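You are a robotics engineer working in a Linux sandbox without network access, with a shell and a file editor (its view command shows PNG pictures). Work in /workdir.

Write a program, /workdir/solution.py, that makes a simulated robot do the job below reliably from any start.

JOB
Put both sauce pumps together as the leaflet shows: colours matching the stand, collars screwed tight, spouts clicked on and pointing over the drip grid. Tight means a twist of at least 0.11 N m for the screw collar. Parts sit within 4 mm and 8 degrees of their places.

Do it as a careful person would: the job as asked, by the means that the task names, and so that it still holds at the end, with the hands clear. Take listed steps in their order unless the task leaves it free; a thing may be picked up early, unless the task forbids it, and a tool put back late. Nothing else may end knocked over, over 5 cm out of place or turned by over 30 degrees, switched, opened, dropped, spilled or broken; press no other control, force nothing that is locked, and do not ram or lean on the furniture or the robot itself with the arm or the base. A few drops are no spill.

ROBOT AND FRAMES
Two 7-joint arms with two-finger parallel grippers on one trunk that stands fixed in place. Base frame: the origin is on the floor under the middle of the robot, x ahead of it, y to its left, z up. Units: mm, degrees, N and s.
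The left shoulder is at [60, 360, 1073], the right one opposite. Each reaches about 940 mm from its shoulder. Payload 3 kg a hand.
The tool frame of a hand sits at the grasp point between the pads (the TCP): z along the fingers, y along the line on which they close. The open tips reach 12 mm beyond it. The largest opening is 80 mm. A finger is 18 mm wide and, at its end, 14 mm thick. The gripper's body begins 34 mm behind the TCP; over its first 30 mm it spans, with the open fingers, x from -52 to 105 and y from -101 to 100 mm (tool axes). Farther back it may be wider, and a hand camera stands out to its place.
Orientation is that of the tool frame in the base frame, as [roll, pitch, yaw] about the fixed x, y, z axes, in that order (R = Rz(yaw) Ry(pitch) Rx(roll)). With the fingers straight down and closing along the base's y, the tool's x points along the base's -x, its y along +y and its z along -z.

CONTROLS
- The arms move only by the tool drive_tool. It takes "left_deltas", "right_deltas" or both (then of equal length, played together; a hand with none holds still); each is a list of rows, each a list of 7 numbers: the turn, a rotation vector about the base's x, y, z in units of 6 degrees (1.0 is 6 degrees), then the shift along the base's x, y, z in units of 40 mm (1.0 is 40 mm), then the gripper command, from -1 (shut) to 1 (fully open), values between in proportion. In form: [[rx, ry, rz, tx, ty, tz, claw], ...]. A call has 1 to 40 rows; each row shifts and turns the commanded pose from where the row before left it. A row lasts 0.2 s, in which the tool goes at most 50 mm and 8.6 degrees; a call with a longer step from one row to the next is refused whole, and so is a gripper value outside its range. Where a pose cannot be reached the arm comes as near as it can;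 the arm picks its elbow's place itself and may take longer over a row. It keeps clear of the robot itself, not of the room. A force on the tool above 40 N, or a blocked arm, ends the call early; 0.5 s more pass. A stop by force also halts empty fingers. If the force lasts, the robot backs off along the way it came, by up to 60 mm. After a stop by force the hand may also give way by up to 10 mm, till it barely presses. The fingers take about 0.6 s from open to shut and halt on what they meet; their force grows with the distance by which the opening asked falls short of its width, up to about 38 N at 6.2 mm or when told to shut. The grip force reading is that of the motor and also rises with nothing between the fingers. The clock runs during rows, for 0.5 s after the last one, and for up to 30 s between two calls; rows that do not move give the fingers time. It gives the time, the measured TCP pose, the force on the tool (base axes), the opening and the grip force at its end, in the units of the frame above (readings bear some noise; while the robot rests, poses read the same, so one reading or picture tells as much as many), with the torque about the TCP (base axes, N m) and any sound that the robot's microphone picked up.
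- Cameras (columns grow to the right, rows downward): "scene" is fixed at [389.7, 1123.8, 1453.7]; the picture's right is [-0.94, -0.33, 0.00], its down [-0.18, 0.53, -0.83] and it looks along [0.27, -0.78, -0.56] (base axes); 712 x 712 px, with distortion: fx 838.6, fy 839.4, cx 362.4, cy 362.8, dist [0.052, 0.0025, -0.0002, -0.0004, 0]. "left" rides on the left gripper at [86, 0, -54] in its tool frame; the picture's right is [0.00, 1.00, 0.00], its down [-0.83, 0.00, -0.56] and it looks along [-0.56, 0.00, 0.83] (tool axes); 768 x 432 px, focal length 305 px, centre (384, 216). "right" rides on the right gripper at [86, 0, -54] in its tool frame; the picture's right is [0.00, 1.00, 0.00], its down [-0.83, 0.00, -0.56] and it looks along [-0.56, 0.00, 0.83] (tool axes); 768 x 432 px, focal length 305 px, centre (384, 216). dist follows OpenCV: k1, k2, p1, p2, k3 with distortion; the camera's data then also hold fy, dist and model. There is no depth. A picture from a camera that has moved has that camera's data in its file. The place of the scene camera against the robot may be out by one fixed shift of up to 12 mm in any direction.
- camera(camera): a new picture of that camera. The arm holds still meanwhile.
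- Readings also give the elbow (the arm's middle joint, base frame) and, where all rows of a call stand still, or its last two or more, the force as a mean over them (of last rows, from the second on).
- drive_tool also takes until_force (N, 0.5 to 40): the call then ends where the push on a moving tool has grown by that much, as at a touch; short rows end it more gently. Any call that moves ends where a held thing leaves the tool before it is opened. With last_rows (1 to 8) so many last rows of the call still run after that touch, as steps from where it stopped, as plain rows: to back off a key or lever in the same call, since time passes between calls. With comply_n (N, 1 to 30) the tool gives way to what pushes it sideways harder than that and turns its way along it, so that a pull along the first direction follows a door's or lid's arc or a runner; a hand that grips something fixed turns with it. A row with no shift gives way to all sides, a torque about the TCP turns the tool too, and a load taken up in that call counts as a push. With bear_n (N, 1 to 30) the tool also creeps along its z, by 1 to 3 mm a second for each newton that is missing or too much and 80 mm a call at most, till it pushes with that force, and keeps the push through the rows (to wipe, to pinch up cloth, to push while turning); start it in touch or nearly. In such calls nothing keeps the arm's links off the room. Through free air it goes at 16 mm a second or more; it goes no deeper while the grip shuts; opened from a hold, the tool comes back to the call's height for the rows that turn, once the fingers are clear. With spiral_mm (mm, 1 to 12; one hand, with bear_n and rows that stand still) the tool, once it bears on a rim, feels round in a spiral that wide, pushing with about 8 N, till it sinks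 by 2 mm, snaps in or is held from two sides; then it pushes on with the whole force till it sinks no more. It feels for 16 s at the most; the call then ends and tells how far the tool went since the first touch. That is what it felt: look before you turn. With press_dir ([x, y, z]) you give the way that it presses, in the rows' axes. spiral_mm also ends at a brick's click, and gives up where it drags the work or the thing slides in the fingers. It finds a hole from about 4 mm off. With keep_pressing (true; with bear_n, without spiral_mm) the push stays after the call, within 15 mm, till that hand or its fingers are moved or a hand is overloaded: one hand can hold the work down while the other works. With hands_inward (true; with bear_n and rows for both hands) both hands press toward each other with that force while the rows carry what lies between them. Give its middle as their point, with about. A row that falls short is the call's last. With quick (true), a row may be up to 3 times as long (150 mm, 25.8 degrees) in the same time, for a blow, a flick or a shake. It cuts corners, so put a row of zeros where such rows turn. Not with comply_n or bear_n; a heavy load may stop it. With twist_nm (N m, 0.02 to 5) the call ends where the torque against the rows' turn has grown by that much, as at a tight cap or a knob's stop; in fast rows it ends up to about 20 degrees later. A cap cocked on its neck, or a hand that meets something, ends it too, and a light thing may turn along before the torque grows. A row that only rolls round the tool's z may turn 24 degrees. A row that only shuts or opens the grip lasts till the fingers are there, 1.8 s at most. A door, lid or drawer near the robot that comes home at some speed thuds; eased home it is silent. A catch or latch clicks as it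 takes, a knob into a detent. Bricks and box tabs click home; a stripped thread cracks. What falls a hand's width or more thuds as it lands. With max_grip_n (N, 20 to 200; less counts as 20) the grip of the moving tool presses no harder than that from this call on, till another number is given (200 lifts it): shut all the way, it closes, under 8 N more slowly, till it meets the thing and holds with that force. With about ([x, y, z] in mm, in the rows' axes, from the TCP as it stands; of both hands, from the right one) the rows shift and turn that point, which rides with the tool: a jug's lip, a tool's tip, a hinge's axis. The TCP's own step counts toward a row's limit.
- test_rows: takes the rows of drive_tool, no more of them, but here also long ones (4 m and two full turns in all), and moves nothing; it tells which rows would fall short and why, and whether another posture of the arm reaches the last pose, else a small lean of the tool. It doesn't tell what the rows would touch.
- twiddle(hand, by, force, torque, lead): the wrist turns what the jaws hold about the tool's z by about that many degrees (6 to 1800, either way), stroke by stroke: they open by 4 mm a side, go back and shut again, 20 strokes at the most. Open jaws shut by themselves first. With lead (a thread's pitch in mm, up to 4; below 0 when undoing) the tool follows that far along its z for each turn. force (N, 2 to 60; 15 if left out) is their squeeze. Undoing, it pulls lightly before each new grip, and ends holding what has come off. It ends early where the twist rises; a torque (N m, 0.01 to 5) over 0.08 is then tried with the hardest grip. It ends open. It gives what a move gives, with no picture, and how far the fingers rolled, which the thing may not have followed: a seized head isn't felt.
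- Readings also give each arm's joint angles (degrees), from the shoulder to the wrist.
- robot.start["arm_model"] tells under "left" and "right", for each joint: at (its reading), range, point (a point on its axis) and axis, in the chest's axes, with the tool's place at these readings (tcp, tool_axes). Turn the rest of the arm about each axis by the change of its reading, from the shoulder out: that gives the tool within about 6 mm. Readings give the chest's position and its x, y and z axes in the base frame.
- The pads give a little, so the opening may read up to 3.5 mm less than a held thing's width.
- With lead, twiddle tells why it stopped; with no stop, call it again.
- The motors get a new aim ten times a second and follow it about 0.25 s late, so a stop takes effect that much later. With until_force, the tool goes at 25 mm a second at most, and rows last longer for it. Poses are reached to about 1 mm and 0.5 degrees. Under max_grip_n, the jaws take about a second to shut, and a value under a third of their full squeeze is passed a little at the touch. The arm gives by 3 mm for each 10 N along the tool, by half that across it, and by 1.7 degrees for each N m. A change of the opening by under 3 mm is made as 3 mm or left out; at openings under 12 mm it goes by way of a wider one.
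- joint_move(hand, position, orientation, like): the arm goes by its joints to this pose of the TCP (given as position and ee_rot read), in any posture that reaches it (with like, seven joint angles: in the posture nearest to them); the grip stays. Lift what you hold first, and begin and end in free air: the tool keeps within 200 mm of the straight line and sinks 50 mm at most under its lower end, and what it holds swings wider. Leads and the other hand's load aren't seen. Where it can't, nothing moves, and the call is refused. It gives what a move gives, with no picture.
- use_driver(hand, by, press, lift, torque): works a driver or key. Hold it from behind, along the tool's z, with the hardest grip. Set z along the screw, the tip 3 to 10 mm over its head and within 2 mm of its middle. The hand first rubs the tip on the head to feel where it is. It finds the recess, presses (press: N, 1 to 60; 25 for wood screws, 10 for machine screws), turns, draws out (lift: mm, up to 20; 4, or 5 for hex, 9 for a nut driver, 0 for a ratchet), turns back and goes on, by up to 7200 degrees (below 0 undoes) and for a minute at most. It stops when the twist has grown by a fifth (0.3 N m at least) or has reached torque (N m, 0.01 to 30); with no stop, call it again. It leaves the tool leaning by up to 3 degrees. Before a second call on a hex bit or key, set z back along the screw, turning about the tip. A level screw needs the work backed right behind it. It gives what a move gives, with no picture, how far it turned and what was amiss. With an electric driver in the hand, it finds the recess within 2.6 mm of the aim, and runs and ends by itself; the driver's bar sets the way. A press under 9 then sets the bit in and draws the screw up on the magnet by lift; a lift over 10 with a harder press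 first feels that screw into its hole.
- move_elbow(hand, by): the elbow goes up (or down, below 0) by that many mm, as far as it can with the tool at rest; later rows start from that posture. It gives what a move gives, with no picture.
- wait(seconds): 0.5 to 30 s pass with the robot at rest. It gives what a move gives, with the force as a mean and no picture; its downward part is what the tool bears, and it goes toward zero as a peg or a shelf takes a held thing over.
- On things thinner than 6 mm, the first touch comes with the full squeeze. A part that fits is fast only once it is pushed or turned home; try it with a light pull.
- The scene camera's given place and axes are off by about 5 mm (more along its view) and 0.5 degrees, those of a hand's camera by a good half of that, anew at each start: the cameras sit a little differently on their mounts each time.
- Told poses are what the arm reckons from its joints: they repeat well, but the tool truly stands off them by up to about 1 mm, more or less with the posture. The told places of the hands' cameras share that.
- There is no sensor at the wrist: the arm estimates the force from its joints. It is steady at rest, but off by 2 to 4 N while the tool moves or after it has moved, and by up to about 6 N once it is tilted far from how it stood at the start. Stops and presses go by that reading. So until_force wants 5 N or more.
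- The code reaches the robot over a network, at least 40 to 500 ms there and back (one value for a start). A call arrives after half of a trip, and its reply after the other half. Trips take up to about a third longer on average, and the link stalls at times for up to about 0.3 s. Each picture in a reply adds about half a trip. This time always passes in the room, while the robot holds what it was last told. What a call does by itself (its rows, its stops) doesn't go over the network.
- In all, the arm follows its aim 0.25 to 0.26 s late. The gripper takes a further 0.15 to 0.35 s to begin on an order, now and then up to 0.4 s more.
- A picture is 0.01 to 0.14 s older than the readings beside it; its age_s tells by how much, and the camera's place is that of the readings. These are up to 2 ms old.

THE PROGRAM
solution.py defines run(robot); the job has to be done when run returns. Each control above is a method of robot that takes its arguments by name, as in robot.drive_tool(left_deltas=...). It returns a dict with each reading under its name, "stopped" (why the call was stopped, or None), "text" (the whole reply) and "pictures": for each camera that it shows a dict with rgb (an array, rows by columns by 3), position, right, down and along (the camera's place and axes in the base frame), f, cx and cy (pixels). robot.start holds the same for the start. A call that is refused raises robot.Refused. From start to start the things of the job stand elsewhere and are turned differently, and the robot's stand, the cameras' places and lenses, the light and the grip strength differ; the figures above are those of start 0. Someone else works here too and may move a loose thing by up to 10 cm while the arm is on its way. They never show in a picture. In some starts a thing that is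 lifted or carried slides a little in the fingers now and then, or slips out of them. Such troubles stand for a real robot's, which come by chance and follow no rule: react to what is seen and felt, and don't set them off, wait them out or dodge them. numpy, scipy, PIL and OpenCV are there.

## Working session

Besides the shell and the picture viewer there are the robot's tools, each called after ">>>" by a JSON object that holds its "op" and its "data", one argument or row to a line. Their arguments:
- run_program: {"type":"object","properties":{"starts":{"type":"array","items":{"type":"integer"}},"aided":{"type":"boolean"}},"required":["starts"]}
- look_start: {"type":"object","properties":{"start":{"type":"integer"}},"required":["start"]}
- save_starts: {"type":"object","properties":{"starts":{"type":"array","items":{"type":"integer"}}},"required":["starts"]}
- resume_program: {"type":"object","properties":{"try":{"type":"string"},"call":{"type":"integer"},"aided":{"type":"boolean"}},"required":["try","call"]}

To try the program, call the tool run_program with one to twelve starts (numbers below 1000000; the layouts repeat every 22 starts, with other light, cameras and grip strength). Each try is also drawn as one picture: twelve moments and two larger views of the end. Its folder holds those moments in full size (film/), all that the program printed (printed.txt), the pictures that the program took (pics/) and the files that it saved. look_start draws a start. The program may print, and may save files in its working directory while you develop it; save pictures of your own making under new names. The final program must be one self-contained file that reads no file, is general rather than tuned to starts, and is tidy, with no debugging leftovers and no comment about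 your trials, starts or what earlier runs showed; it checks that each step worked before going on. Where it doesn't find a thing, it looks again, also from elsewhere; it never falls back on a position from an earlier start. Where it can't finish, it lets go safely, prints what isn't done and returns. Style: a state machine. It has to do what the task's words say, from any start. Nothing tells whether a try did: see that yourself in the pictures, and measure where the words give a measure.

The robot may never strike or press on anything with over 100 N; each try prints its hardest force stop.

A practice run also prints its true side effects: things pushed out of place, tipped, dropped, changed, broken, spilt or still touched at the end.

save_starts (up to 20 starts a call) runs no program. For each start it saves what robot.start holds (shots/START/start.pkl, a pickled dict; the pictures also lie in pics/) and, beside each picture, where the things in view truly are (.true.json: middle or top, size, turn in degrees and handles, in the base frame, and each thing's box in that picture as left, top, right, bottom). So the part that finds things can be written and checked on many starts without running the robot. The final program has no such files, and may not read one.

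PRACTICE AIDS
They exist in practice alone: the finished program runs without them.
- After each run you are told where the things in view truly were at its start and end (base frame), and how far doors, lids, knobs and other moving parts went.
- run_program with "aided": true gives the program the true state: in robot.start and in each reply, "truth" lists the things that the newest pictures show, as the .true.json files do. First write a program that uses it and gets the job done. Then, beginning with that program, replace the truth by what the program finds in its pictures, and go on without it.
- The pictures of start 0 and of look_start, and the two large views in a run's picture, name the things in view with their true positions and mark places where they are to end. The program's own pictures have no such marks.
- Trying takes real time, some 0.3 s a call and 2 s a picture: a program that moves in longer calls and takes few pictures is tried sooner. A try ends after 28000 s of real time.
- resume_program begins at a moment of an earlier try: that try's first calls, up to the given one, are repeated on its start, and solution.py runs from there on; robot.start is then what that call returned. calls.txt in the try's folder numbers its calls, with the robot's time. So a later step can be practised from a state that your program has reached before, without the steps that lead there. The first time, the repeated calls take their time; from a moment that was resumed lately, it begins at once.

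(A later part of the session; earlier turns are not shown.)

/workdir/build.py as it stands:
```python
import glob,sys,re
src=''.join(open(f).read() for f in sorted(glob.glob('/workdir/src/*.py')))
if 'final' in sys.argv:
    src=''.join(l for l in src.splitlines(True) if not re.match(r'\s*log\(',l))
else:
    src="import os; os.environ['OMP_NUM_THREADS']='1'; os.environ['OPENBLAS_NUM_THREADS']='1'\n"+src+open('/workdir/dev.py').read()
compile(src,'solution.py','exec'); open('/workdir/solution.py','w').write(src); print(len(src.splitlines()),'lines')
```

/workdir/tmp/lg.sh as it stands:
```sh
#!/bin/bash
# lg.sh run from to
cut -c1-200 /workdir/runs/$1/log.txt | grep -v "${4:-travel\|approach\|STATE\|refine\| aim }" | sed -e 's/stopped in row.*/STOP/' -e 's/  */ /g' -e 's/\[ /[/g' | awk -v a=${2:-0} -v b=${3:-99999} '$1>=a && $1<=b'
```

```bash
cd /workdir && python build.py && wc -l src/*.py && grep -n "def follow\|def seated\|def next_transfer\|def way_in\|def turning_grip\|def ball_blob\|class Refusal" src/*.py && ls runs | tail -3
```

```text
2057 lines
   11 src/a_head.py
  211 src/b_geometry.py
   43 src/c_shapes.py
   73 src/d_kinematics.py
  210 src/e_views.py
  303 src/f_finding.py
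  135 src/g_kinds.py
  205 src/h_planning.py
  273 src/i_scene.py
  134 src/j_arm.py
  390 src/k_job.py
 1988 total
src/f_finding.py:149:def ball_blob(pictures, middle):
src/h_planning.py:16:class Refusal(Setback):
src/h_planning.py:184:def turning_grip(hand, spout, degrees):
src/i_scene.py:57:    def way_in(self, kind):
src/i_scene.py:161:    def follow(self, part, view):
src/i_scene.py:176:    def seated(self, part, pump, views):
src/i_scene.py:218:    def next_transfer(self, parts, pump, shunned):
019_start12
019_start14
019_start19
```

>>> {"op": "run_program", "data": {
  "starts": [1,2,3,4,5,6,7,8,9,10,18],
  "aided": true
}}

```text
start 1: the program ran to its end; ended at 969 s after 552 calls; force stops 0; side effects: none; picture: runs/020_start1/film.png
truly, at the start (base frame, mm): pump stand middle [716.0, 214.0, 765.0], turned -90.0 degrees; sesame oil jar middle [900.0, 660.0, 793.0], turned 94.0 degrees; pump barrel middle [863.0, 377.0, 793.0], turned 128.0 degrees; valve ball middle [666.0, 671.0, 755.0], turned -73.0 degrees; pump spring middle [794.0, 415.0, 765.0], turned -51.0 degrees; pump plunger middle [731.0, 576.0, 779.0], turned 178.0 degrees; soy sauce jar middle [842.0, -123.0, 793.0], turned -34.0 degrees; pump barrel middle [944.0, -195.0, 793.0], turned -23.0 degrees; valve ball middle [725.0, -92.0, 755.0], turned 27.0 degrees; pump spring middle [782.0, -209.0, 765.0], turned 114.0 degrees; pump plunger middle [775.0, -136.0, 779.0], turned 180.0 degrees; screw collar middle [653.0, 546.0, 757.0], turned 177.0 degrees; sesame oil spout middle [718.0, 384.0, 756.0], turned -112.0 degrees; screw collar middle [611.0, -31.0, 757.0], turned 54.0 degrees; soy sauce spout middle [764.0, -40.0, 759.0], turned 80.0 degrees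; pump rack middle [765.0, -84.0, 782.0], turned -90.0 degrees
truly, at the end (base frame, mm): pump stand middle [716.0, 214.0, 765.0], turned -90.0 degrees; sesame oil jar middle [735.0, 260.0, 793.0], turned 89.0 degrees; pump barrel middle [735.0, 259.0, 813.0], turned -91.0 degrees; pump plunger middle [734.0, 258.0, 876.0], turned -118.0 degrees; soy sauce jar middle [737.0, 168.0, 793.0], turned -91.0 degrees; pump barrel middle [737.0, 168.0, 813.0], turned 90.0 degrees; pump plunger middle [736.0, 168.0, 876.0], turned -79.0 degrees; screw collar middle [737.0, 168.0, 861.0], turned 40.0 degrees; sesame oil spout middle [705.0, 257.0, 907.0], turned -89.0 degrees; screw collar middle [735.0, 259.0, 861.0], turned -54.0 degrees; soy sauce spout middle [708.0, 167.0, 907.0], turned -90.0 degrees
Setback: the plunger is not clearly seen in its place
Setback: the plunger is not clearly seen in its place
Both pumps are put together.

start 2: the program ran to its end; ended at 1358 s after 645 calls; force stops 0; side effects: none; picture: runs/020_start2/film.png
truly, at the start (base frame, mm): pump stand middle [685.0, 230.0, 765.0], turned 104.0 degrees; sesame oil jar middle [906.0, 657.0, 793.0], turned -145.0 degrees; pump barrel middle [896.0, 360.0, 793.0], turned -104.0 degrees; valve ball middle [790.0, 444.0, 755.0], turned -21.0 degrees; pump spring middle [699.0, 493.0, 765.0], turned -11.0 degrees; pump plunger middle [725.0, 404.0, 779.0], turned 149.0 degrees; soy sauce jar middle [847.0, -235.0, 793.0], turned 28.0 degrees; pump barrel middle [847.0, 49.0, 766.0], turned -22.0 degrees; valve ball middle [771.0, -54.0, 755.0], turned 73.0 degrees; pump spring middle [776.0, -143.0, 765.0], turned 132.0 degrees; pump plunger middle [725.0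, -25.0, 779.0], turned 127.0 degrees; screw collar middle [629.0, 449.0, 757.0], turned -46.0 degrees; sesame oil spout middle [829.0, 515.0, 759.0], turned 36.0 degrees; screw collar middle [669.0, 3.0, 757.0], turned 147.0 degrees; soy sauce spout middle [642.0, -231.0, 753.0], turned -164.0 degrees; pump rack middle [752.0, -103.0, 782.0], turned -93.0 degrees
truly, at the end (base frame, mm): pump stand middle [685.0, 230.0, 765.0], turned 104.0 degrees; sesame oil jar middle [675.0, 182.0, 793.0], turned -76.0 degrees; pump barrel middle [674.0, 183.0, 813.0], turned 104.0 degrees; pump plunger middle [675.0, 182.0, 876.0], turned -137.0 degrees; soy sauce jar middle [654.0, 270.0, 793.0], turned 101.0 degrees; pump barrel middle [654.0, 271.0, 813.0], turned -78.0 degrees; pump plunger middle [655.0, 271.0, 876.0], turned -139.0 degrees; screw collar middle [654.0, 271.0, 861.0], turned -21.0 degrees; sesame oil spout middle [702.0, 189.0, 908.0], turned 106.0 degrees; screw collar middle [674.0, 183.0, 861.0], turned -153.0 degrees; soy sauce spout middle [683.0, 278.0, 907.0], turned 104.0 degrees
Setback: the sesame oil jar slipped out of the fingers
Setback: the ball is no longer where it was
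Setback: the sesame oil spout did not go in
Setback: the sesame oil spout did not go in
Setback: the sesame oil spout did not go in
Setback: the sesame oil spout did not go in
Setback: the sesame oil spout is no longer where it was
Both pumps are put together.

start 3: the program ran to its end; ended at 1026 s after 554 calls; force stops 0; side effects: none; picture: runs/020_start3/film.png
truly, at the start (base frame, mm): pump stand middle [760.0, 269.0, 765.0], turned 170.0 degrees; sesame oil jar middle [847.0, 660.0, 793.0], turned -122.0 degrees; pump barrel middle [822.0, 418.0, 767.0], turned -2.0 degrees; valve ball middle [708.0, 459.0, 755.0], turned 74.0 degrees; pump spring middle [585.0, 437.0, 757.0], turned 11.0 degrees; pump plunger middle [677.0, 406.0, 779.0], turned 81.0 degrees; soy sauce jar middle [920.0, -168.0, 792.0], turned 41.0 degrees; pump barrel middle [826.0, 97.0, 767.0], turned 164.0 degrees; valve ball middle [596.0, -52.0, 755.0], turned -180.0 degrees; pump spring middle [756.0, 28.0, 765.0], turned -116.0 degrees; pump plunger middle [761.0, 111.0, 779.0], turned 109.0 degrees; screw collar middle [615.0, 592.0, 757.0], turned -51.0 degrees; sesame oil spout middle [679.0, 561.0, 759.0], turned 163.0 degrees; screw collar middle [649.0, 26.0, 757.0], turned 74.0 degrees; soy sauce spout middle [684.0, -159.0, 759.0], turned -107.0 degrees; pump rack middle [750.0, -28.0, 782.0], turned -93.0 degrees
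truly, at the end (base frame, mm): pump stand middle [760.0, 269.0, 765.0], turned 170.0 degrees; sesame oil jar middle [802.0, 242.0, 793.0], turned 168.0 degrees; pump barrel middle [802.0, 242.0, 813.0], turned -12.0 degrees; pump plunger middle [803.0, 242.0, 876.0], turned 133.0 degrees; soy sauce jar middle [712.0, 257.0, 793.0], turned -11.0 degrees; pump barrel middle [712.0, 257.0, 813.0], turned -11.0 degrees; pump plunger middle [713.0, 258.0, 876.0], turned -151.0 degrees; screw collar middle [712.0, 257.0, 861.0], turned 176.0 degrees; sesame oil spout middle [809.0, 269.0, 908.0], turned 171.0 degrees; screw collar middle [802.0, 242.0, 861.0], turned 107.0 degrees; soy sauce spout middle [717.0, 285.0, 908.0], turned 174.0 degrees
Both pumps are put together.

start 4: the program ran to its end; ended at 943 s after 513 calls; force stops 0; side effects: none; picture: runs/020_start4/film.png
truly, at the start (base frame, mm): pump stand middle [715.0, 203.0, 765.0], turned 179.0 degrees; sesame oil jar middle [821.0, 557.0, 793.0], turned 147.0 degrees; pump barrel middle [849.0, 376.0, 766.0], turned -170.0 degrees; valve ball middle [607.0, 613.0, 755.0], turned -37.0 degrees; pump spring middle [692.0, 687.0, 748.0], turned -178.0 degrees; pump plunger middle [608.0, 504.0, 779.0], turned 127.0 degrees; soy sauce jar middle [919.0, -270.0, 789.0], turned 127.0 degrees; pump barrel middle [818.0, -39.0, 767.0], turned -105.0 degrees; valve ball middle [653.0, -177.0, 755.0], turned -172.0 degrees; pump spring middle [629.0, 10.0, 765.0], turned 23.0 degrees; pump plunger middle [712.0, -51.0, 779.0], turned 36.0 degrees; screw collar middle [708.0, 531.0, 757.0], turned 121.0 degrees; sesame oil spout middle [641.0, 369.0, 756.0], turned -116.0 degrees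; screw collar middle [783.0, -139.0, 757.0], turned 103.0 degrees; soy sauce spout middle [713.0, 32.0, 753.0], turned -54.0 degrees; pump rack middle [771.0, -108.0, 782.0], turned -81.0 degrees
truly, at the end (base frame, mm): pump stand middle [715.0, 203.0, 765.0], turned 179.0 degrees; sesame oil jar middle [762.0, 183.0, 793.0], turned 179.0 degrees; pump barrel middle [763.0, 184.0, 813.0], turned -1.0 degrees; pump plunger middle [763.0, 185.0, 876.0], turned 165.0 degrees; soy sauce jar middle [669.0, 185.0, 793.0], turned 179.0 degrees; pump barrel middle [670.0, 185.0, 813.0], turned -1.0 degrees; pump plunger middle [669.0, 186.0, 876.0], turned 27.0 degrees; screw collar middle [763.0, 184.0, 861.0], turned -40.0 degrees; sesame oil spout middle [764.0, 213.0, 908.0], turned -180.0 degrees; screw collar middle [670.0, 185.0, 861.0], turned 27.0 degrees; soy sauce spout middle [666.0, 213.0, 908.0], turned -176.0 degrees
Both pumps are put together.

start 5: the program ran to its end; ended at 1288 s after 778 calls; force stops 0; side effects: pump lid oil on the floor; picture: runs/020_start5/film.png
truly, at the start (base frame, mm): pump stand middle [749.0, 163.0, 765.0], turned 146.0 degrees; sesame oil jar middle [952.0, 540.0, 789.0], turned 166.0 degrees; pump barrel middle [809.0, 337.0, 767.0], turned -6.0 degrees; valve ball middle [621.0, 540.0, 755.0], turned 149.0 degrees; pump spring middle [748.0, 419.0, 765.0], turned 107.0 degrees; pump plunger middle [786.0, 440.0, 779.0], turned -85.0 degrees; soy sauce jar middle [857.0, -329.0, 789.0], turned -64.0 degrees; pump barrel middle [812.0, -33.0, 767.0], turned 17.0 degrees; valve ball middle [771.0, -110.0, 755.0], turned 160.0 degrees; pump spring middle [602.0, -134.0, 765.0],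 turned 180.0 degrees; pump plunger middle [736.0, 33.0, 747.0], turned 5.0 degrees; screw collar middle [635.0, 358.0, 757.0], turned 45.0 degrees; sesame oil spout middle [638.0, 603.0, 759.0], turned -96.0 degrees; screw collar middle [592.0, -17.0, 754.0], turned -165.0 degrees; soy sauce spout middle [696.0, -183.0, 759.0], turned 37.0 degrees; pump rack middle [752.0, -159.0, 782.0], turned -84.0 degrees
truly, at the end (base frame, mm): pump stand middle [749.0, 163.0, 765.0], turned 146.0 degrees; sesame oil jar middle [776.0, 120.0, 793.0], turned 146.0 degrees; pump barrel middle [495.0, -736.0, 19.0], turned 82.0 degrees; valve ball middle [621.0, 540.0, 755.0], turned 149.0 degrees; pump spring middle [748.0, 419.0, 765.0], turned 107.0 degrees; pump plunger middle [786.0, 440.0, 779.0], turned -85.0 degrees; soy sauce jar middle [700.0, 172.0, 793.0], turned -34.0 degrees; pump barrel middle [776.0, 120.0, 813.0], turned -34.0 degrees; valve ball middle [771.0, -110.0, 755.0], turned 160.0 degrees; pump spring middle [596.0, -159.0, 756.0], turned 165.0 degrees; pump plunger middle [736.0, 33.0, 747.0], turned 5.0 degrees; screw collar middle [635.0, 358.0, 757.0], turned 45.0 degrees; sesame oil spout middle [638.0, 603.0, 759.0], turned -96.0 degrees; screw collar middle [592.0, -17.0, 754.0], turned -165.0 degrees; soy sauce spout middle [696.0, -183.0, 759.0], turned 37.0 degrees
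Setback: the barrel slipped out of the fingers
Setback: no barrel is to be found
Setback: no barrel is to be found
Setback: no barrel is to be found
Setback: no barrel is to be found
Setback: no barrel is to be found
Setback: no barrel is to be found
Setback: no barrel is to be found
Setback: no barrel is to be found
Setback: no barrel is to be found
Setback: no barrel is to be found
Setback: no barrel is to be found
Setback: no barrel is to be found
Setback: no barrel is to be found
Not done: barrel (soy sauce pump), ball (sesame oil pump), ball (soy sauce pump), spring (sesame oil pump), spring (soy sauce pump), plunger (sesame oil pump), plunger (soy sauce pump), collar (sesame oil pump), collar (soy sauce pump), sesame oil spout (sesame oil pump), soy sauce spout (soy sauce pump)

start 6: the program ran to its end; ended at 1035 s after 581 calls; force stops 0; side effects: none; picture: runs/020_start6/film.png
truly, at the start (base frame, mm): pump stand middle [787.0, 174.0, 765.0], turned 87.0 degrees; sesame oil jar middle [907.0, 595.0, 793.0], turned -11.0 degrees; pump barrel middle [833.0, 413.0, 774.0], turned -64.0 degrees; valve ball middle [637.0, 365.0, 755.0], turned 154.0 degrees; pump spring middle [616.0, 480.0, 765.0], turned 109.0 degrees; pump plunger middle [618.0, 305.0, 771.0], turned 55.0 degrees; soy sauce jar middle [884.0, -311.0, 790.0], turned 140.0 degrees; pump barrel middle [864.0, -17.0, 767.0], turned 5.0 degrees; valve ball middle [634.0, 4.0, 755.0], turned -82.0 degrees; pump spring middle [739.0, -252.0, 765.0], turned -27.0 degrees; pump plunger middle [605.0, -174.0, 779.0], turned -79.0 degrees; screw collar middle [759.0, 331.0, 755.0], turned 178.0 degrees; sesame oil spout middle [714.0, 591.0, 759.0], turned -18.0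 degrees; screw collar middle [719.0, -65.0, 757.0], turned -3.0 degrees; soy sauce spout middle [690.0, 15.0, 759.0], turned -143.0 degrees; pump rack middle [751.0, -136.0, 782.0], turned -90.0 degrees
truly, at the end (base frame, mm): pump stand middle [787.0, 174.0, 765.0], turned 87.0 degrees; sesame oil jar middle [766.0, 129.0, 793.0], turned -93.0 degrees; pump barrel middle [767.0, 129.0, 813.0], turned -93.0 degrees; pump plunger middle [768.0, 129.0, 876.0], turned 104.0 degrees; soy sauce jar middle [770.0, 221.0, 793.0], turned 87.0 degrees; pump barrel middle [770.0, 221.0, 813.0], turned -93.0 degrees; pump plunger middle [771.0, 221.0, 876.0], turned -51.0 degrees; screw collar middle [770.0, 221.0, 861.0], turned 144.0 degrees; sesame oil spout middle [796.0, 128.0, 907.0], turned 87.0 degrees; screw collar middle [767.0, 129.0, 861.0], turned 164.0 degrees; soy sauce spout middle [799.0, 218.0, 907.0], turned 85.0 degrees
Both pumps are put together.

start 7: the program ran to its end; ended at 989 s after 552 calls; force stops 0; side effects: none; picture: runs/020_start7/film.png
truly, at the start (base frame, mm): pump stand middle [737.0, 153.0, 765.0], turned 176.0 degrees; sesame oil jar middle [840.0, 337.0, 790.0], turned -66.0 degrees; pump barrel middle [847.0, 558.0, 767.0], turned -60.0 degrees; valve ball middle [589.0, 477.0, 755.0], turned 42.0 degrees; pump spring middle [754.0, 550.0, 765.0], turned 161.0 degrees; pump plunger middle [625.0, 462.0, 779.0], turned -23.0 degrees; soy sauce jar middle [819.0, -269.0, 789.0], turned -83.0 degrees; pump barrel middle [839.0, -129.0, 767.0], turned 66.0 degrees; valve ball middle [712.0, -115.0, 755.0], turned -72.0 degrees; pump spring middle [740.0, 36.0, 765.0], turned -137.0 degrees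; pump plunger middle [696.0, 36.0, 779.0], turned 170.0 degrees; screw collar middle [615.0, 358.0, 755.0], turned -122.0 degrees; sesame oil spout middle [713.0, 478.0, 759.0], turned -173.0 degrees; screw collar middle [589.0, 49.0, 754.0], turned 7.0 degrees; soy sauce spout middle [660.0, -89.0, 759.0], turned -1.0 degrees; pump rack middle [758.0, -95.0, 782.0], turned -90.0 degrees
truly, at the end (base frame, mm): pump stand middle [737.0, 153.0, 765.0], turned 176.0 degrees; sesame oil jar middle [782.0, 130.0, 793.0], turned -5.0 degrees; pump barrel middle [691.0, 137.0, 813.0], turned -4.0 degrees; pump plunger middle [782.0, 132.0, 876.0], turned 19.0 degrees; soy sauce jar middle [691.0, 137.0, 793.0], turned -4.0 degrees; pump barrel middle [782.0, 131.0, 813.0], turned -5.0 degrees; pump plunger middle [692.0, 138.0, 876.0], turned 128.0 degrees; screw collar middle [782.0, 131.0, 861.0], turned -3.0 degrees; sesame oil spout middle [783.0, 160.0, 907.0], turned 175.0 degrees; screw collar middle [691.0, 137.0, 861.0], turned 8.0 degrees; soy sauce spout middle [695.0, 166.0, 907.0], turned 175.0 degrees; pump rack middle [733.0, 510.0, 782.0], turned -91.0 degrees
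Setback: the soy sauce jar did not go in
Both pumps are put together.

start 8: the program ran to its end; ended at 1426 s after 793 calls; force stops 0; side effects: none; picture: runs/020_start8/film.png
truly, at the start (base frame, mm): pump stand middle [735.0, 157.0, 765.0], turned -165.0 degrees; sesame oil jar middle [819.0, 461.0, 793.0], turned -35.0 degrees; pump barrel middle [911.0, 295.0, 793.0], turned 1.0 degrees; valve ball middle [586.0, 481.0, 747.0], turned 134.0 degrees; pump spring middle [651.0, 443.0, 765.0], turned -108.0 degrees; pump plunger middle [707.0, 554.0, 779.0], turned 99.0 degrees; soy sauce jar middle [853.0, -326.0, 790.0], turned -127.0 degrees; pump barrel middle [793.0, -19.0, 766.0], turned -29.0 degrees; valve ball middle [679.0, -290.0, 755.0], turned 148.0 degrees; pump spring middle [774.0, -125.0, 765.0], turned 115.0 degrees; pump plunger middle [589.0, -202.0, 779.0], turned -76.0 degrees; screw collar middle [588.0, 381.0, 756.0], turned -109.0 degrees; sesame oil spout middle [632.0, 319.0, 759.0], turned 77.0 degrees; screw collar middle [627.0, -80.0, 757.0], turned 80.0 degrees; soy sauce spout middle [702.0, -5.0, 756.0], turned 50.0 degrees; pump rack middle [758.0, 465.0, 782.0], turned -90.0 degrees
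truly, at the end (base frame, mm): pump stand middle [735.0, 157.0, 765.0], turned -165.0 degrees; sesame oil jar middle [784.0, 148.0, 793.0], turned -168.0 degrees; pump barrel middle [784.0, 149.0, 813.0], turned 12.0 degrees; soy sauce jar middle [695.0, 126.0, 793.0], turned 13.0 degrees; pump barrel middle [694.0, 125.0, 813.0], turned 13.0 degrees; pump plunger middle [694.0, 126.0, 876.0], turned 134.0 degrees; screw collar middle [694.0, 125.0, 861.0], turned 75.0 degrees; sesame oil spout middle [774.0, 176.0, 908.0], turned -164.0 degrees; screw collar middle [784.0, 149.0, 861.0], turned 101.0 degrees; soy sauce spout middle [687.0, 153.0, 907.0], turned -163.0 degrees
Setback: the soy sauce jar did not go in
Setback: the barrel did not go in
Setback: the barrel did not go in
Setback: the barrel did not go in
Setback: the barrel did not go in
Setback: the barrel was not gripped as planned
Setback: the spring slipped out of the fingers
Setback: the collar did not go in
Setback: the collar did not go in
Setback: the collar did not go in
Setback: the collar did not go in
Setback: the collar did not go in
Setback: the collar did not go in
Both pumps are put together.

start 9: the program ran to its end; ended at 1419 s after 701 calls; force stops 0; side effects: none; picture: runs/020_start9/film.png
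truly, at the start (base frame, mm): pump stand middle [726.0, 208.0, 765.0], turned 173.0 degrees; sesame oil jar middle [842.0, 599.0, 793.0], turned 99.0 degrees; pump barrel middle [812.0, 408.0, 793.0], turned 5.0 degrees; valve ball middle [754.0, 456.0, 755.0], turned -15.0 degrees; pump spring middle [609.0, 538.0, 765.0], turned 103.0 degrees; pump plunger middle [578.0, 627.0, 747.0], turned -106.0 degrees; soy sauce jar middle [922.0, -237.0, 793.0], turned -53.0 degrees; pump barrel middle [874.0, -100.0, 767.0], turned -28.0 degrees; valve ball middle [626.0, 27.0, 755.0], turned 108.0 degrees; pump spring middle [646.0, -81.0, 765.0], turned 158.0 degrees; pump plunger middle [747.0, -179.0, 779.0], turned 6.0 degrees; screw collar middle [658.0, 491.0, 757.0], turned -10.0 degrees; sesame oil spout middle [711.0, 580.0, 759.0], turned -108.0 degrees; screw collar middle [785.0, -255.0, 755.0], turned -55.0 degrees; soy sauce spout middle [697.0, -12.0, 759.0], turned -157.0 degrees; pump rack middle [787.0, -101.0, 782.0], turned -90.0 degrees
truly, at the end (base frame, mm): pump stand middle [726.0, 208.0, 765.0], turned 173.0 degrees; sesame oil jar middle [769.0, 183.0, 793.0], turned 171.0 degrees; pump barrel middle [769.0, 183.0, 813.0], turned -8.0 degrees; pump plunger middle [678.0, 193.0, 876.0], turned 143.0 degrees; soy sauce jar middle [678.0, 194.0, 793.0], turned -9.0 degrees; pump barrel middle [678.0, 194.0, 813.0], turned -8.0 degrees; pump plunger middle [768.0, 184.0, 876.0], turned -85.0 degrees; screw collar middle [769.0, 183.0, 861.0], turned 34.0 degrees; sesame oil spout middle [795.0, 553.0, 764.0], turned 31.0 degrees; screw collar middle [678.0, 194.0, 861.0], turned 60.0 degrees; soy sauce spout middle [697.0, -12.0, 759.0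], turned -157.0 degrees
Setback: the barrel slipped out of the fingers
Setback: the collar did not go in
Setback: the collar did not go in
Setback: the collar did not go in
Setback: the collar did not go in
Setback: the collar did not go in
Setback: the collar did not go in
Setback: the collar did not go in
Setback: the left arm was stopped on its way
Setback: the sesame oil spout slipped out of the fingers
Setback: the sesame oil spout can't be taken where it lies
Setback: the sesame oil spout can't be taken where it lies
Setback: the sesame oil spout can't be taken where it lies
Setback: the sesame oil spout can't be taken where it lies
Setback: the sesame oil spout can't be taken where it lies
Setback: the sesame oil spout can't be taken where it lies
Setback: the sesame oil spout can't be taken where it lies
Setback: the sesame oil spout can't be taken where it lies
Setback: the sesame oil spout can't be taken where it lies
Setback: the sesame oil spout can't be taken where it lies
Setback: the sesame oil spout can't be taken where it lies
Setback: the sesame oil spout can't be taken where it lies
Setback: the sesame oil spout can't be taken where it lies
Not done: sesame oil spout (sesame oil pump), soy sauce spout (soy sauce pump)

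start 10: the program ran to its end; ended at 2194 s after 1225 calls; force stops 0; side effects: none; picture: runs/020_start10/film.png
truly, at the start (base frame, mm): pump stand middle [760.0, 217.0, 765.0], turned -7.0 degrees; sesame oil jar middle [890.0, 385.0, 793.0], turned -14.0 degrees; pump barrel middle [807.0, 664.0, 766.0], turned -146.0 degrees; valve ball middle [737.0, 304.0, 747.0], turned -111.0 degrees; pump spring middle [669.0, 463.0, 765.0], turned -38.0 degrees; pump plunger middle [781.0, 510.0, 779.0], turned -136.0 degrees; soy sauce jar middle [885.0, -190.0, 793.0], turned -88.0 degrees; pump barrel middle [899.0, -269.0, 793.0], turned -82.0 degrees; valve ball middle [705.0, 45.0, 747.0], turned -155.0 degrees; pump spring middle [741.0, -241.0, 765.0], turned 33.0 degrees; pump plunger middle [677.0, -253.0, 779.0], turned 65.0 degrees; screw collar middle [610.0, 422.0, 757.0], turned -110.0 degrees; sesame oil spout middle [689.0, 575.0, 759.0], turned 6.0 degrees; screw collar middle [624.0, -122.0, 757.0], turned -12.0 degrees; soy sauce spout middle [636.0, 59.0, 754.0], turned -153.0 degrees; pump rack middle [782.0, -108.0, 782.0], turned -88.0 degrees
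truly, at the end (base frame, mm): pump stand middle [760.0, 217.0, 765.0], turned -7.0 degrees; sesame oil jar middle [717.0, 241.0, 793.0], turned -7.0 degrees; pump barrel middle [718.0, 240.0, 813.0], turned -7.0 degrees; valve ball middle [737.0, 304.0, 747.0], turned -111.0 degrees; pump spring middle [669.0, 463.0, 765.0], turned -38.0 degrees; pump plunger middle [781.0, 510.0, 779.0], turned -136.0 degrees; soy sauce jar middle [809.0, 232.0, 793.0], turned 173.0 degrees; pump barrel middle [810.0, 232.0, 813.0], turned 173.0 degrees; pump spring middle [741.0, -241.0, 765.0], turned 33.0 degrees; pump plunger middle [677.0, -253.0, 779.0], turned 65.0 degrees; screw collar middle [610.0, 422.0, 757.0], turned -110.0 degrees; sesame oil spout middle [689.0, 575.0, 759.0], turned 6.0 degrees; screw collar middle [624.0, -122.0, 757.0], turned -12.0 degrees; soy sauce spout middle [636.0, 59.0, 754.0], turned -153.0 degrees; pump rack middle [746.0, 528.0, 782.0], turned -90.0 degrees
Setback: the sesame oil jar did not go in
Setback: the sesame oil jar did not go in
Setback: the sesame oil jar did not go in
Setback: the sesame oil jar did not go in
Setback: the sesame oil jar is no longer where it was
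Setback: the sesame oil jar did not go in
Setback: the sesame oil jar did not go in
Setback: the sesame oil jar did not go in
Setback: the sesame oil jar did not go in
Setback: the ball was not gripped as planned
Setback: the ball can't be taken where it lies
Setback: no ball is to be found
Setback: no ball is to be found
Setback: no ball is to be found
Setback: the ball was not gripped as planned
Setback: no ball is to be found
Setback: the ball was not gripped as planned
Setback: the ball can't be taken where it lies
Setback: the ball can't be taken where it lies
Setback: the ball was not gripped as planned
Setback: the ball can't be taken where it lies
Setback: the ball can't be taken where it lies
Setback: the ball can't be taken where it lies
Setback: no ball is to be found
Setback: no ball is to be found
Not done: ball (soy sauce pump), spring (sesame oil pump), spring (soy sauce pump), plunger (sesame oil pump), plunger (soy sauce pump), collar (sesame oil pump), collar (soy sauce pump), sesame oil spout (sesame oil pump), soy sauce spout (soy sauce pump)

start 18: the program ran to its end; ended at 1210 s after 578 calls; force stops 0; side effects: none; picture: runs/020_start18/film.png
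truly, at the start (base frame, mm): pump stand middle [792.0, 158.0, 765.0], turned -177.0 degrees; sesame oil jar middle [961.0, 306.0, 790.0], turned 99.0 degrees; pump barrel middle [819.0, 376.0, 767.0], turned -72.0 degrees; valve ball middle [781.0, 507.0, 755.0], turned 160.0 degrees; pump spring middle [579.0, 480.0, 757.0], turned 18.0 degrees; pump plunger middle [745.0, 418.0, 779.0], turned -119.0 degrees; soy sauce jar middle [840.0, -178.0, 793.0], turned -29.0 degrees; pump barrel middle [806.0, -18.0, 766.0], turned 11.0 degrees; valve ball middle [597.0, -47.0, 755.0], turned 95.0 degrees; pump spring middle [664.0, -99.0, 765.0], turned 111.0 degrees; pump plunger middle [732.0, -299.0, 779.0], turned -47.0 degrees; screw collar middle [637.0, 467.0, 757.0], turned 19.0 degrees; sesame oil spout middle [749.0, 632.0, 753.0], turned 157.0 degrees; screw collar middle [694.0, -36.0, 757.0], turned 69.0 degrees; soy sauce spout middle [640.0, -219.0, 759.0], turned 109.0 degrees; pump rack middle [759.0, -168.0, 782.0], turned -82.0 degrees
truly, at the end (base frame, mm): pump stand middle [792.0, 158.0, 765.0], turned -177.0 degrees; sesame oil jar middle [839.0, 140.0, 793.0], turned 2.0 degrees; pump barrel middle [839.0, 140.0, 813.0], turned 3.0 degrees; pump plunger middle [749.0, 136.0, 876.0], turned 160.0 degrees; soy sauce jar middle [747.0, 135.0, 793.0], turned 2.0 degrees; pump barrel middle [748.0, 135.0, 813.0], turned 1.0 degrees; pump plunger middle [840.0, 142.0, 876.0], turned -12.0 degrees; screw collar middle [839.0, 140.0, 861.0], turned 19.0 degrees; sesame oil spout middle [839.0, 169.0, 908.0], turned -176.0 degrees; screw collar middle [748.0, 135.0, 861.0], turned -51.0 degrees; soy sauce spout middle [749.0, 164.0, 908.0],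 turned -179.0 degrees
Setback: the left arm was stopped on its way
Setback: the plunger slipped out of the fingers
Both pumps are put together.
```

```bash
cd /workdir
grep -c SLID runs/020*/log.txt | tr '\n' ' '; echo; for s in 5 9 2 8 18; do echo "== $s"; grep -B7 "slipped" runs/020_start$s/log.txt | cut -c1-175 | sed -e 's/  */ /g' | grep -v STATE; done
```

```text
runs/020_start1/log.txt:0 runs/020_start10/log.txt:4 runs/020_start18/log.txt:1 runs/020_start2/log.txt:0 runs/020_start3/log.txt:1 runs/020_start4/log.txt:3 runs/020_start5/log.txt:0 runs/020_start6/log.txt:0 runs/020_start7/log.txt:0 runs/020_start8/log.txt:1 runs/020_start9/log.txt:3 
== 5
340 #188 -> barrel@[653.1 -87.1 768.1] T72.9 err[-0.9 -0.1 1.1] T73 0.82 0.34 <58>
342 #189 approach [-0.8 -0.5 -0.2] [ 1.6 -1.8 0.2] None
344 #190 approach [ 0.2 -0.1 0.6] [ 3.1 -0.3 0.1] None
345 #191 approach [ 0.2 -0.3 0.6] [ 1.2 -1.7 2.4] None
346 #192 closed 24.40 26
346 #193 load barrel@[653.4 -87.3 768.4] T72.9 err[-0.6 -0.3 1.4] T73 sup0.67->0.87 d[ 0.1 -0.1 0.1] r[ 0.6 -0.2 -0.4] gap24.4 <59>
346 #193 follow 0.37 0.67 0.86 [-0.1 -0.2 0. ] [-0.1 -0.2 0.5]
350 #195 SETBACK the barrel slipped out of the fingers
== 9
228 #109 -> barrel@[812.1 407.4 793. ] T0.0 err[ 0.1 -0.6 0. ] T0 0.71 0.21 <39>
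230 #110 approach [ 0.6 -0.4 0.1] [-0.4 -2.6 2.2] None
232 #111 approach [-0.1 0.2 0.1] [-2.2 0.2 1. ] None
233 #112 approach [-0.1 0.1 -0.1] [-1.1 1.3 1.9] None
235 #113 closed 24.60 26
235 #114 load barrel@[811.8 407.8 793.2] T0.2 err[-0.2 -0.2 0.2] T0 sup0.62->0.78 d[ 0.2 0.5 -0.3] r[-0.1 0.1 -0. ] gap24.6 <40>
235 #114 follow 0.59 0.62 0.78 [-0.2 0.4 0.3] [0.2 0.1 0. ]
239 #116 SETBACK the barrel slipped out of the fingers
--
1218 #588 closed 27.30 28
1218 #589 load sesame oil spout@[710.3 580.1 759.2] T0.2 err[-0.7 0.1 0.2] T0 sup0.62->0.82 d[ 1.1 0.4 -0.8] r[ 0.2 -1. -0.2] gap27.3 <162>
1218 #589 follow 1.31 0.62 0.77 [-0.8 0.3 0.5] [-0.1 -1.5 0. ]
1223 #592 travel left [769.3 183. 971.9] 865.00 [-11.1 40. -0.1 85.8 0.7 54. -45. ] 38.00 stopped (left hand): the held thing left the tool; the commanded pose is n
1223 #592 SETBACK the left arm was stopped on its way
1223 #592 SETBACK the sesame oil spout slipped out of the fingers
== 2
120 #48 -> sesame oil jar@[906.4 657.5 794.5] T1.0 err[0.4 0.5 1.5] T0 0.85 0.39 <23>
123 #49 approach [ 0.3 -0. -0.9] [ 0.1 -1.4 0. ] None
125 #50 approach [-0.8 -0.2 -0. ] [ 1. -2.3 -1.7] None
126 #51 approach [0.5 0.5 1. ] [ 0.8 -2.4 -2.2] None
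128 #52 closed 69.80 70
128 #53 load sesame oil jar@[906. 656.9 794.5] T1.1 err[ 0. -0.1 1.5] T0 sup0.36->0.85 d[ 0.2 -0.4 0.2] r[ 0.1 -0.7 0.2] gap69.8 <24>
128 #53 follow 0.75 0.36 0.85 [-0.2 -0.3 -0. ] [-0.1 -0.8 -0. ]
132 #55 SETBACK the sesame oil jar slipped out of the fingers
== 8
614 #377 -> spring@[ 773.7 -125.2 765. ] T0.0 err[-0.3 -0.2 -0. ] T0 0.59 -0.06 <109>
616 #378 approach [ 0.2 -0.2 -0.3] [-2.2 -0.2 1.5] None
618 #379 approach [-0.3 0.1 -0.1] [-1.2 0.4 -0.3] None
619 #380 approach [ 0.2 0.4 -0.2] [-1.2 -0.7 0.6] None
620 #381 closed 14.80 15.20
620 #382 load spring@[ 773.7 -125.2 765.3] T0.3 err[-0.3 -1.2 0.3] T1 sup0.39->0.62 d[-2.1 -0.2 0.5] r[-0.4 1.8 -0.1] gap14.8 <110>
620 #382 follow 0.94 0.39 0.54 [ 0.3 -0. 0.9] [ 0. -0.7 -0. ]
623 #384 SETBACK the spring slipped out of the fingers
== 18
547 #301 load plunger@[745.5 418.4 780.2] T0.2 err[0.5 0.4 0.2] T0 sup0.62->0.68 d[ 1.1 -0.2 -1. ] r[-0.3 -1.5 -0.1] gap10.0 <91>
547 #301 follow 0.41 0.62 0.67 [ 0.2 -0.2 0.2] [-0.1 -0.7 -0. ]
554 #304 >> heard: thud
554 #304 travel left [839.9 140.5 967.5] 865.00 [ 3.3 44.1 -2.6 73. -4.9 70.6 -38.9] 136.10 stopped (left hand): the held thing left the tool; the commanded pose is n
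554 #304 SETBACK the left arm was stopped on its way
554 #304 SETBACK the plunger slipped out of the fingers
```

```bash
cd /workdir && tmp/lg.sh 020_start5 180 400 'approach\|STATE\|follow\|track\| aim' | cut -c1-170 | head -50; grep -h ">>" runs/020*/log.txt | cut -d' ' -f3- | sort | uniq -c
```

```text
187 #98 travel right [430. -650. 1030.] 865.00 [-30.3 -10.3 -7.5 136.6 -1.6 53.8 -6.7] 1.31 None
190 #99 travel left [692.9 178.4 924.2] 865.00 [11. 28.3 5.4 101.4 -3.2 50.5 -27.2] 0.35 None
193 #101 travel left [691.3 167.6 924.2] 865.00 [22.6 28.6 -6.4 101.1 4.1 50.3 44.3] 1.30 None
193 #102 inspect soy sauce jar@[699.1 172.4 792.9] T0.5 err[-0.9 0.4 -0.1] T0 0.82 [1.1 -0.1 8.3] 179.97 <36> <37>
193 #102 plan barrel@[811.9 -33.4 767.7] T73.0 err[-0.1 -0.4 0.7] T73 right 6.90 [6.4 0. 15. ] 105.00 32.01 24.00 [710.8 -248. 752.3]
201 #103 travel left [430. 650. 1030.] 865.00 [-29.8 -10.6 -8.1 136.9 -1.8 53.6 -6.8] 1.81 None
206 #104 travel right [775.3 -44.4 880.3] 865.00 [27.1 44.5 -4.3 93.6 -8.3 10.3 -164.3] 1.76 None
208 #106 -> barrel@[811.6 -33.2 768.4] T72.9 err[-0.4 -0.2 1.4] T73 0.85 0.35 <38>
210 #108 -> barrel@[811.6 -33.1 768.7] T73.0 err[-0.4 -0.1 1.7] T73 0.84 0.39 <39>
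217 #112 closed 8.40 9
217 #113 load barrel@[812.1 -33.7 768.7] T73.1 err[0.1 -0.7 1.7] T73 sup0.35->0.77 d[-0.1 -0.6 0.3] r[0.3 -0.1 -0.7] gap8.4 <40>
226 #117 travel right [698.6 -248. 902.9] 887.51 [6.4 50.5 3.5 64.3 1.9 96.4 8.9] 0.64 None
227 #119 load barrel@[660.3 -247.8 885.1] T72.8 err[0.3 0.2 3.1] T74 sup0.36->0.72 d[-0.5 -0.3 1.5] r[0.5 -1.4 -0.1] gap8.4 <41>
230 #121 load barrel@[660.2 -248. 792.5] T73.4 err[0.2 -0. 2.5] T75 sup0.33->0.74 d[-0.5 -0.3 1.5] r[0.8 -1.4 -0. ] gap8.4 <42>
234 #123 put down [0.9 -0.1 1.3] [0.4 0.1 1.5] STOP
238 #126 plan barrel@[660.9 -248.2 769. ] T73.2 err[0.9 -0.2 -21. ] T75 left 1.08 [0. 0. 103.8] 15.00 58.16 41.00 None
244 #128 travel right [430. -650. 1030.] 865.00 [-30.3 -10.5 -7.6 136.8 -1.9 53.6 -6.6] 1.31 None
248 #129 travel left [612.3 -248.4 899.4] 865.00 [65.2 53.8 -18.2 75.3 -65.9 35.7 -70.9] 0.47 None
248 #130 -> barrel@[659.3 -248.6 768. ] T72.9 err[-1.7 -0.6 1. ] T73 0.89 0.31 <43>
251 #132 -> barrel@[659.5 -248.4 768. ] T72.9 err[-1.5 -0.4 1. ] T73 0.75 0.35 <44>
257 #136 closed 24.40 26
257 #137 load barrel@[659.7 -248.9 768.2] T72.9 err[-1.3 0.1 1.2] T73 sup0.55->0.78 d[-0.2 -0.2 0.6] r[0.7 0.1 -0.2] gap24.4 <45>
266 #141 travel left [775.5 119.4 983.1] 879.20 [17.3 34.5 0.8 86.3 5.4 45.2 -19.7] 0.85 None
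267 #143 load barrel@[775.5 118.1 918.6] T0.1 err[-0.5 1.1 1.6] T1 sup0.57->0.81 d[-0.2 -0.2 0.6] r[0.7 0. -0.1] gap24.4 <46>
271 #145 load barrel@[774.1 121.3 844.8] T0.4 err[-0.9 1.3 0.8] T0 sup0.55->0.81 d[-0.1 -0.1 0.5] r[0.7 0.1 -0.1] gap24.4 <47>
273 #147 load barrel@[774.4 119.1 826.6] T0.2 err[-1.6 1.1 1.6] T1 sup0.53->0.74 d[-0.1 0. 0.5] r[0.3 -0.2 -0.2] gap24.4 <48>
276 #149 touch [774.7 120.6 865.1] [-0.4 0.1 0.7]
278 #150 touch [774.8 120.7 865. ] [-0.5 -0.9 1.1]
278 #150 inserted 0.53 [-0.5 -0.9 1.1] STOP
283 #154 travel left [768.8 127. 953. ] 865.00 [17.4 42.8 1.1 72.5 -0.5 64.6 -26.6] 1.65 None
288 #157 travel left [767.2 116.1 953. ] 865.00 [19.2 43.4 -0.4 71.3 0.4 65.3 48.8] 0.35 None
288 #158 inspect barrel@[775.8 120.2 813.4] T0.8 err[-0.2 0.2 0.4] T0 0.75 [-1.6 -0.2 20.5] 179.77 <49> <50>
290 #159 travel left [793.2 187.7 916.1] 865.00 [11.4 47.9 -2.1 69.5 18.2 64.9 76.9] 0.45 None
290 #160 bore empty [775.2 120.7 803.9] <51>
290 #160 plan barrel@[808.9 337. 767.9] T73.1 err[-0.1 0. 0.9] T73 left 7.13 [3. 0.5 46. ] 75.00 9.82 41.40 [698. -60.6 752.3]
299 #161 travel left [801.3 337.2 886.5] 865.00 [5.9 45.5 -3.2 78.6 -9. 54.5 -173.7] 2.65 None
299 #162 -> barrel@[809. 336.1 768. ] T72.9 err[-0. -0.9 1. ] T73 0.79 0.26 <52>
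302 #164 -> barrel@[809.1 336.3 768.1] T72.8 err[0.1 -0.7 1.1] T73 0.72 0.23 <53>
308 #168 closed 25.20 26.40
308 #169 load barrel@[809.4 336.1 768.4] T72.8 err[-0.6 0.1 1.4] T73 sup0.38->0.60 d[0.6 0.4 -0.1] r[-0.5 0.3 -0.2] gap25.2 <54>
319 #173 travel left [660.3 -81.8 907.5] 887.33 [33. 41. 3.1 85. 4.9 46.1 64.7] 0.33 None
320 #175 load barrel@[653.9 -86.2 884.7] T73.1 err[-0.1 -0.2 0.7] T73 sup0.39->0.60 d[0.5 0.4 -0.3] r[-0.7 0.3 -0.4] gap25.2 <55>
322 #177 load barrel@[654.8 -86.6 792.6] T73.8 err[-0.2 0.4 0.6] T74 sup0.36->0.60 d[0.6 0.4 -0.3] r[-0.6 0.3 -0.4] gap25.2 <56>
326 #179 put down [0. -0.6 0.3] [0.2 -0.3 2.7] STOP
330 #182 plan barrel@[653.9 -86.3 768. ] T73.1 err[-1.1 0.7 -24. ] T74 left 1.35 [0. 0. 104.7] 30.00 43.12 41.00 None
336 #184 travel left [610.8 -110.7 899.7] 865.00 [48.1 40.6 0.1 89.6 -55.4 54.5 -66.7] 1.91 None
338 #186 -> barrel@[653.1 -87. 768.2] T72.8 err[-0.9 -0. 1.2] T73 0.88 0.32 <57>
340 #188 -> barrel@[653.1 -87.1 768.1] T72.9 err[-0.9 -0.1 1.1] T73 0.82 0.34 <58>
346 #192 closed 24.40 26
346 #193 load barrel@[653.4 -87.3 768.4] T72.9 err[-0.6 -0.3 1.4] T73 sup0.67->0.87 d[0.1 -0.1 0.1] r[0.6 -0.2 -0.4] gap24.4 <59>
     16    >> heard: snap
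      1    >> heard: thud
      1    >> heard: thud, thud
```

```bash
cd /workdir && grep -B2 SLID runs/020*/log.txt | grep -v "SLID\|^--" | sed -e 's/runs.020_//' -e 's/.log.txt//' -e 's/  */ /g' -e 's/\[ /[/g' | cut -c1-175; ls runs/020_start5/film
```

```text
start10-219 #111 load sesame oil jar@[716.8 243.3 862.6] T0.1 err[-0.2 1.3 -1.4] T1 sup0.37->0.71 d[0.4 -0.2 -1.3] r[-1.6 0. -1.1] gap69.8 <51>
start10-219 #111 follow 3.45 0.37 0.62 [-0.5 0.2 3.4] [0.3 -0.5 -0.2]
start10-265 #142 load sesame oil jar@[717.1 243.4 909.4] T0.2 err[2.1 0.4 1.4] T2 sup0.20->0.64 d[-1. -0.2 -3.2] r[-1.2 -2.3 -1. ] gap69.8 <59>
start10-265 #142 follow 4.56 0.20 0.55 [1.9 0. 3.2] [0.1 -2.4 0. ]
start10-350 #190 load sesame oil jar@[717. 244.8 909.5] T0.1 err[0. 0.8 -0.5] T0 sup0.30->0.78 d[-0.6 -0.6 -0.9] r[-1. -0.7 -1.1] gap69.8 <73>
start10-350 #190 follow 2.59 0.30 0.71 [0.3 0. 2.4] [0.1 -1.1 0.1]
start10-418 #234 load sesame oil jar@[696.5 -58.7 909.6] T0.2 err[1.5 0.3 1.6] T1 sup0.17->0.75 d[-2.4 -1.2 1.2] r[-0.3 -1.3 -0.4] gap69.8 <85>
start10-418 #234 follow 2.74 0.17 0.64 [1.5 -0.9 -1.4] [-0. -1.4 -0. ]
start18-350 #175 load barrel@[747.9 136.1 917.9] T0.3 err[-4.1 0.1 0.9] T4 sup0.24->0.79 d[-3.4 0.2 1.7] r[-0.1 -4.6 -0.3] gap24.3 <55>
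start18-350 #175 follow 4.27 0.24 0.78 [3.8 0.2 -0.8] [0. -4.6 0.1]
start3-154 #82 load soy sauce jar@[920. -169. 791.5] T9.9 err[-0. -0. -0.5] T10 sup0.25->0.62 d[0.2 0.8 -1.2] r[0.1 -2.7 0.5] gap69.9 <32>
start3-154 #82 follow 4.66 0.25 0.55 [2. -0.3 1.9] [-0.1 -3.7 0.1]
start4-256 #155 load barrel@[669.5 183.8 844.7] T0.2 err[-0.5 0.8 6.7] T0 sup0.31->0.79 d[-2.9 -0.5 4.4] r[-0. 2.3 -0. ] gap24.3 <51>
start4-256 #155 follow 5.44 0.31 0.78 [-0.9 -0.6 -5.2] [-0.2 2. 0. ]
start4-396 #258 load spring@[669.8 184.2 933.9] T0.1 err[-0.2 0.2 0.9] T1 sup0.23->0.56 d[-1.9 0.7 0. ] r[0. 1. -0.] gap14.7 <80>
start4-396 #258 follow 3.58 0.23 0.55 [0.2 0.3 -3.6] [0.1 -0.2 -0. ]
start4-884 #471 load soy sauce spout@[713.2 32.7 751.2] T0.2 err[0.2 0.7 -1.8] T3 sup0.14->0.29 d[-1.3 0.4 -1.1] r[-0.3 0.2 -0.4] gap26.8 <132>
start4-884 #471 follow 2.86 0.14 0.66 [-1.3 0.2 2.6] [0.1 2.8 -0.1]
start8-283 #166 load barrel@[785.3 146.7 827.4] T0.1 err[-1.7 -1.3 12.4] T3 sup0.30->0.41 d[-0.9 -0.8 2.2] r[-0.1 0.8 -0.9] gap24.6 <55>
start8-283 #166 follow 5.68 0.30 0.54 [-1. -0.5 -5.5] [-0.1 1.2 -0.3]
start9-376 #194 load barrel@[676.7 192.8 918. ] T0.1 err[-4.3 0.8 1. ] T3 sup0.28->0.76 d[-2.3 0.1 2. ] r[-0.2 -3.4 0.2] gap24.6 <62>
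start9-376 #194 follow 3.41 0.28 0.76 [3.1 0.1 -0.7] [0.1 -3.5 0. ]
start9-740 #420 load collar@[769. 184.4 968.1] T0.3 err[-2. 1.4 -2.9] T32 sup0.13->0.15 d[0.3 -0.9 -1. ] r[0.1 -2.9 0. ] gap36.7 <124>
start9-740 #420 follow 7.93 0.13 0.51 [3.7 0.1 2.1] [0. -27. 0.]
start9-850 #481 load collar@[768.8 184.1 967.5] T0.2 err[-1.2 -1.9 -3.5] T18 sup0.18->0.24 d[-2.7 -0. 2.5] r[0.3 0.3 -0. ] gap35.5 <138>
start9-850 #481 follow 4.86 0.18 0.55 [2.5 0.2 3.1] [0. -13. 0.]
00_0s.png
01_36s.png
02_109s.png
03_158s.png
04_226s.png
05_320s.png
06_396s.png
07_556s.png
08_767s.png
09_948s.png
10_1110s.png
11_1288s.png
```

```bash
cd /workdir && tmp/lg.sh 020_start5 346 380 'STATE' | cut -c1-200 | head; sed -n 192,198p runs/020_start5/calls.txt; grep -n ">> heard: thud" runs/020*/log.txt; python - <<'EOF'
import cv2,numpy as np
a=[cv2.imread(f'/workdir/runs/020_start5/film/{n}.png') for n in ('05_320s','06_396s')]
b=cv2.imread('/workdir/runs/020_start5/ov/059.jpg')
b=cv2.resize(b,None,fx=.5,fy=.5,interpolation=cv2.INTER_AREA)
a=[cv2.resize(x,(432,432),interpolation=cv2.INTER_AREA) for x in a]
cv2.imwrite('/workdir/tmp/m.png',np.hstack(a+[b]))
EOF
```

```text
346 #192 closed 24.40 26
346 #193 load barrel@[653.4 -87.3 768.4] T72.9 err[-0.6 -0.3 1.4] T73 sup0.67->0.87 d[0.1 -0.1 0.1] r[0.6 -0.2 -0.4] gap24.4 <59>
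346 #193 follow 0.37 0.67 0.86 [-0.1 -0.2 0. ] [-0.1 -0.2 0.5]
350 #195 SETBACK the barrel slipped out of the fingers
353 #196 >> heard: thud, thud
353 #196 travel left [430. 650. 1030.] 865.00 [-29.2 -10.6 -8.8 136.9 -1.7 53.4 -6.7] 2.46 None
356 #197 travel right [632.5 -160.8 934.5] 865.00 [15.8 19.2 3.4 114. -1.3 46.9 -55.2] 0.82 None
362 #200 travel right [576.9 -86.3 934.5] 865.00 [24.6 15.9 3.5 119.1 -1.5 44.8 29. ] 0.70 None
364 #202 travel right [643.1 -45.7 944.9] 865.00 [27.2 26.4 -1. 101.6 13.5 50.8 93.1] 0.18 None
371 #204 travel right [718.8 -126.4 934.5] 865.00 [19.8 34.2 -0.4 89.8 0.5 55.8 -131. ] 0.96 None
192 346.4 s drive_tool
193 346.5 s camera
194 347.8 s drive_tool
195 349.9 s drive_tool
196 353.2 s joint_move
197 356.2 s joint_move
198 358.6 s drive_tool
runs/020_start18/log.txt:384:554 #304    >> heard: thud
runs/020_start5/log.txt:225:353 #196    >> heard: thud, thud
```

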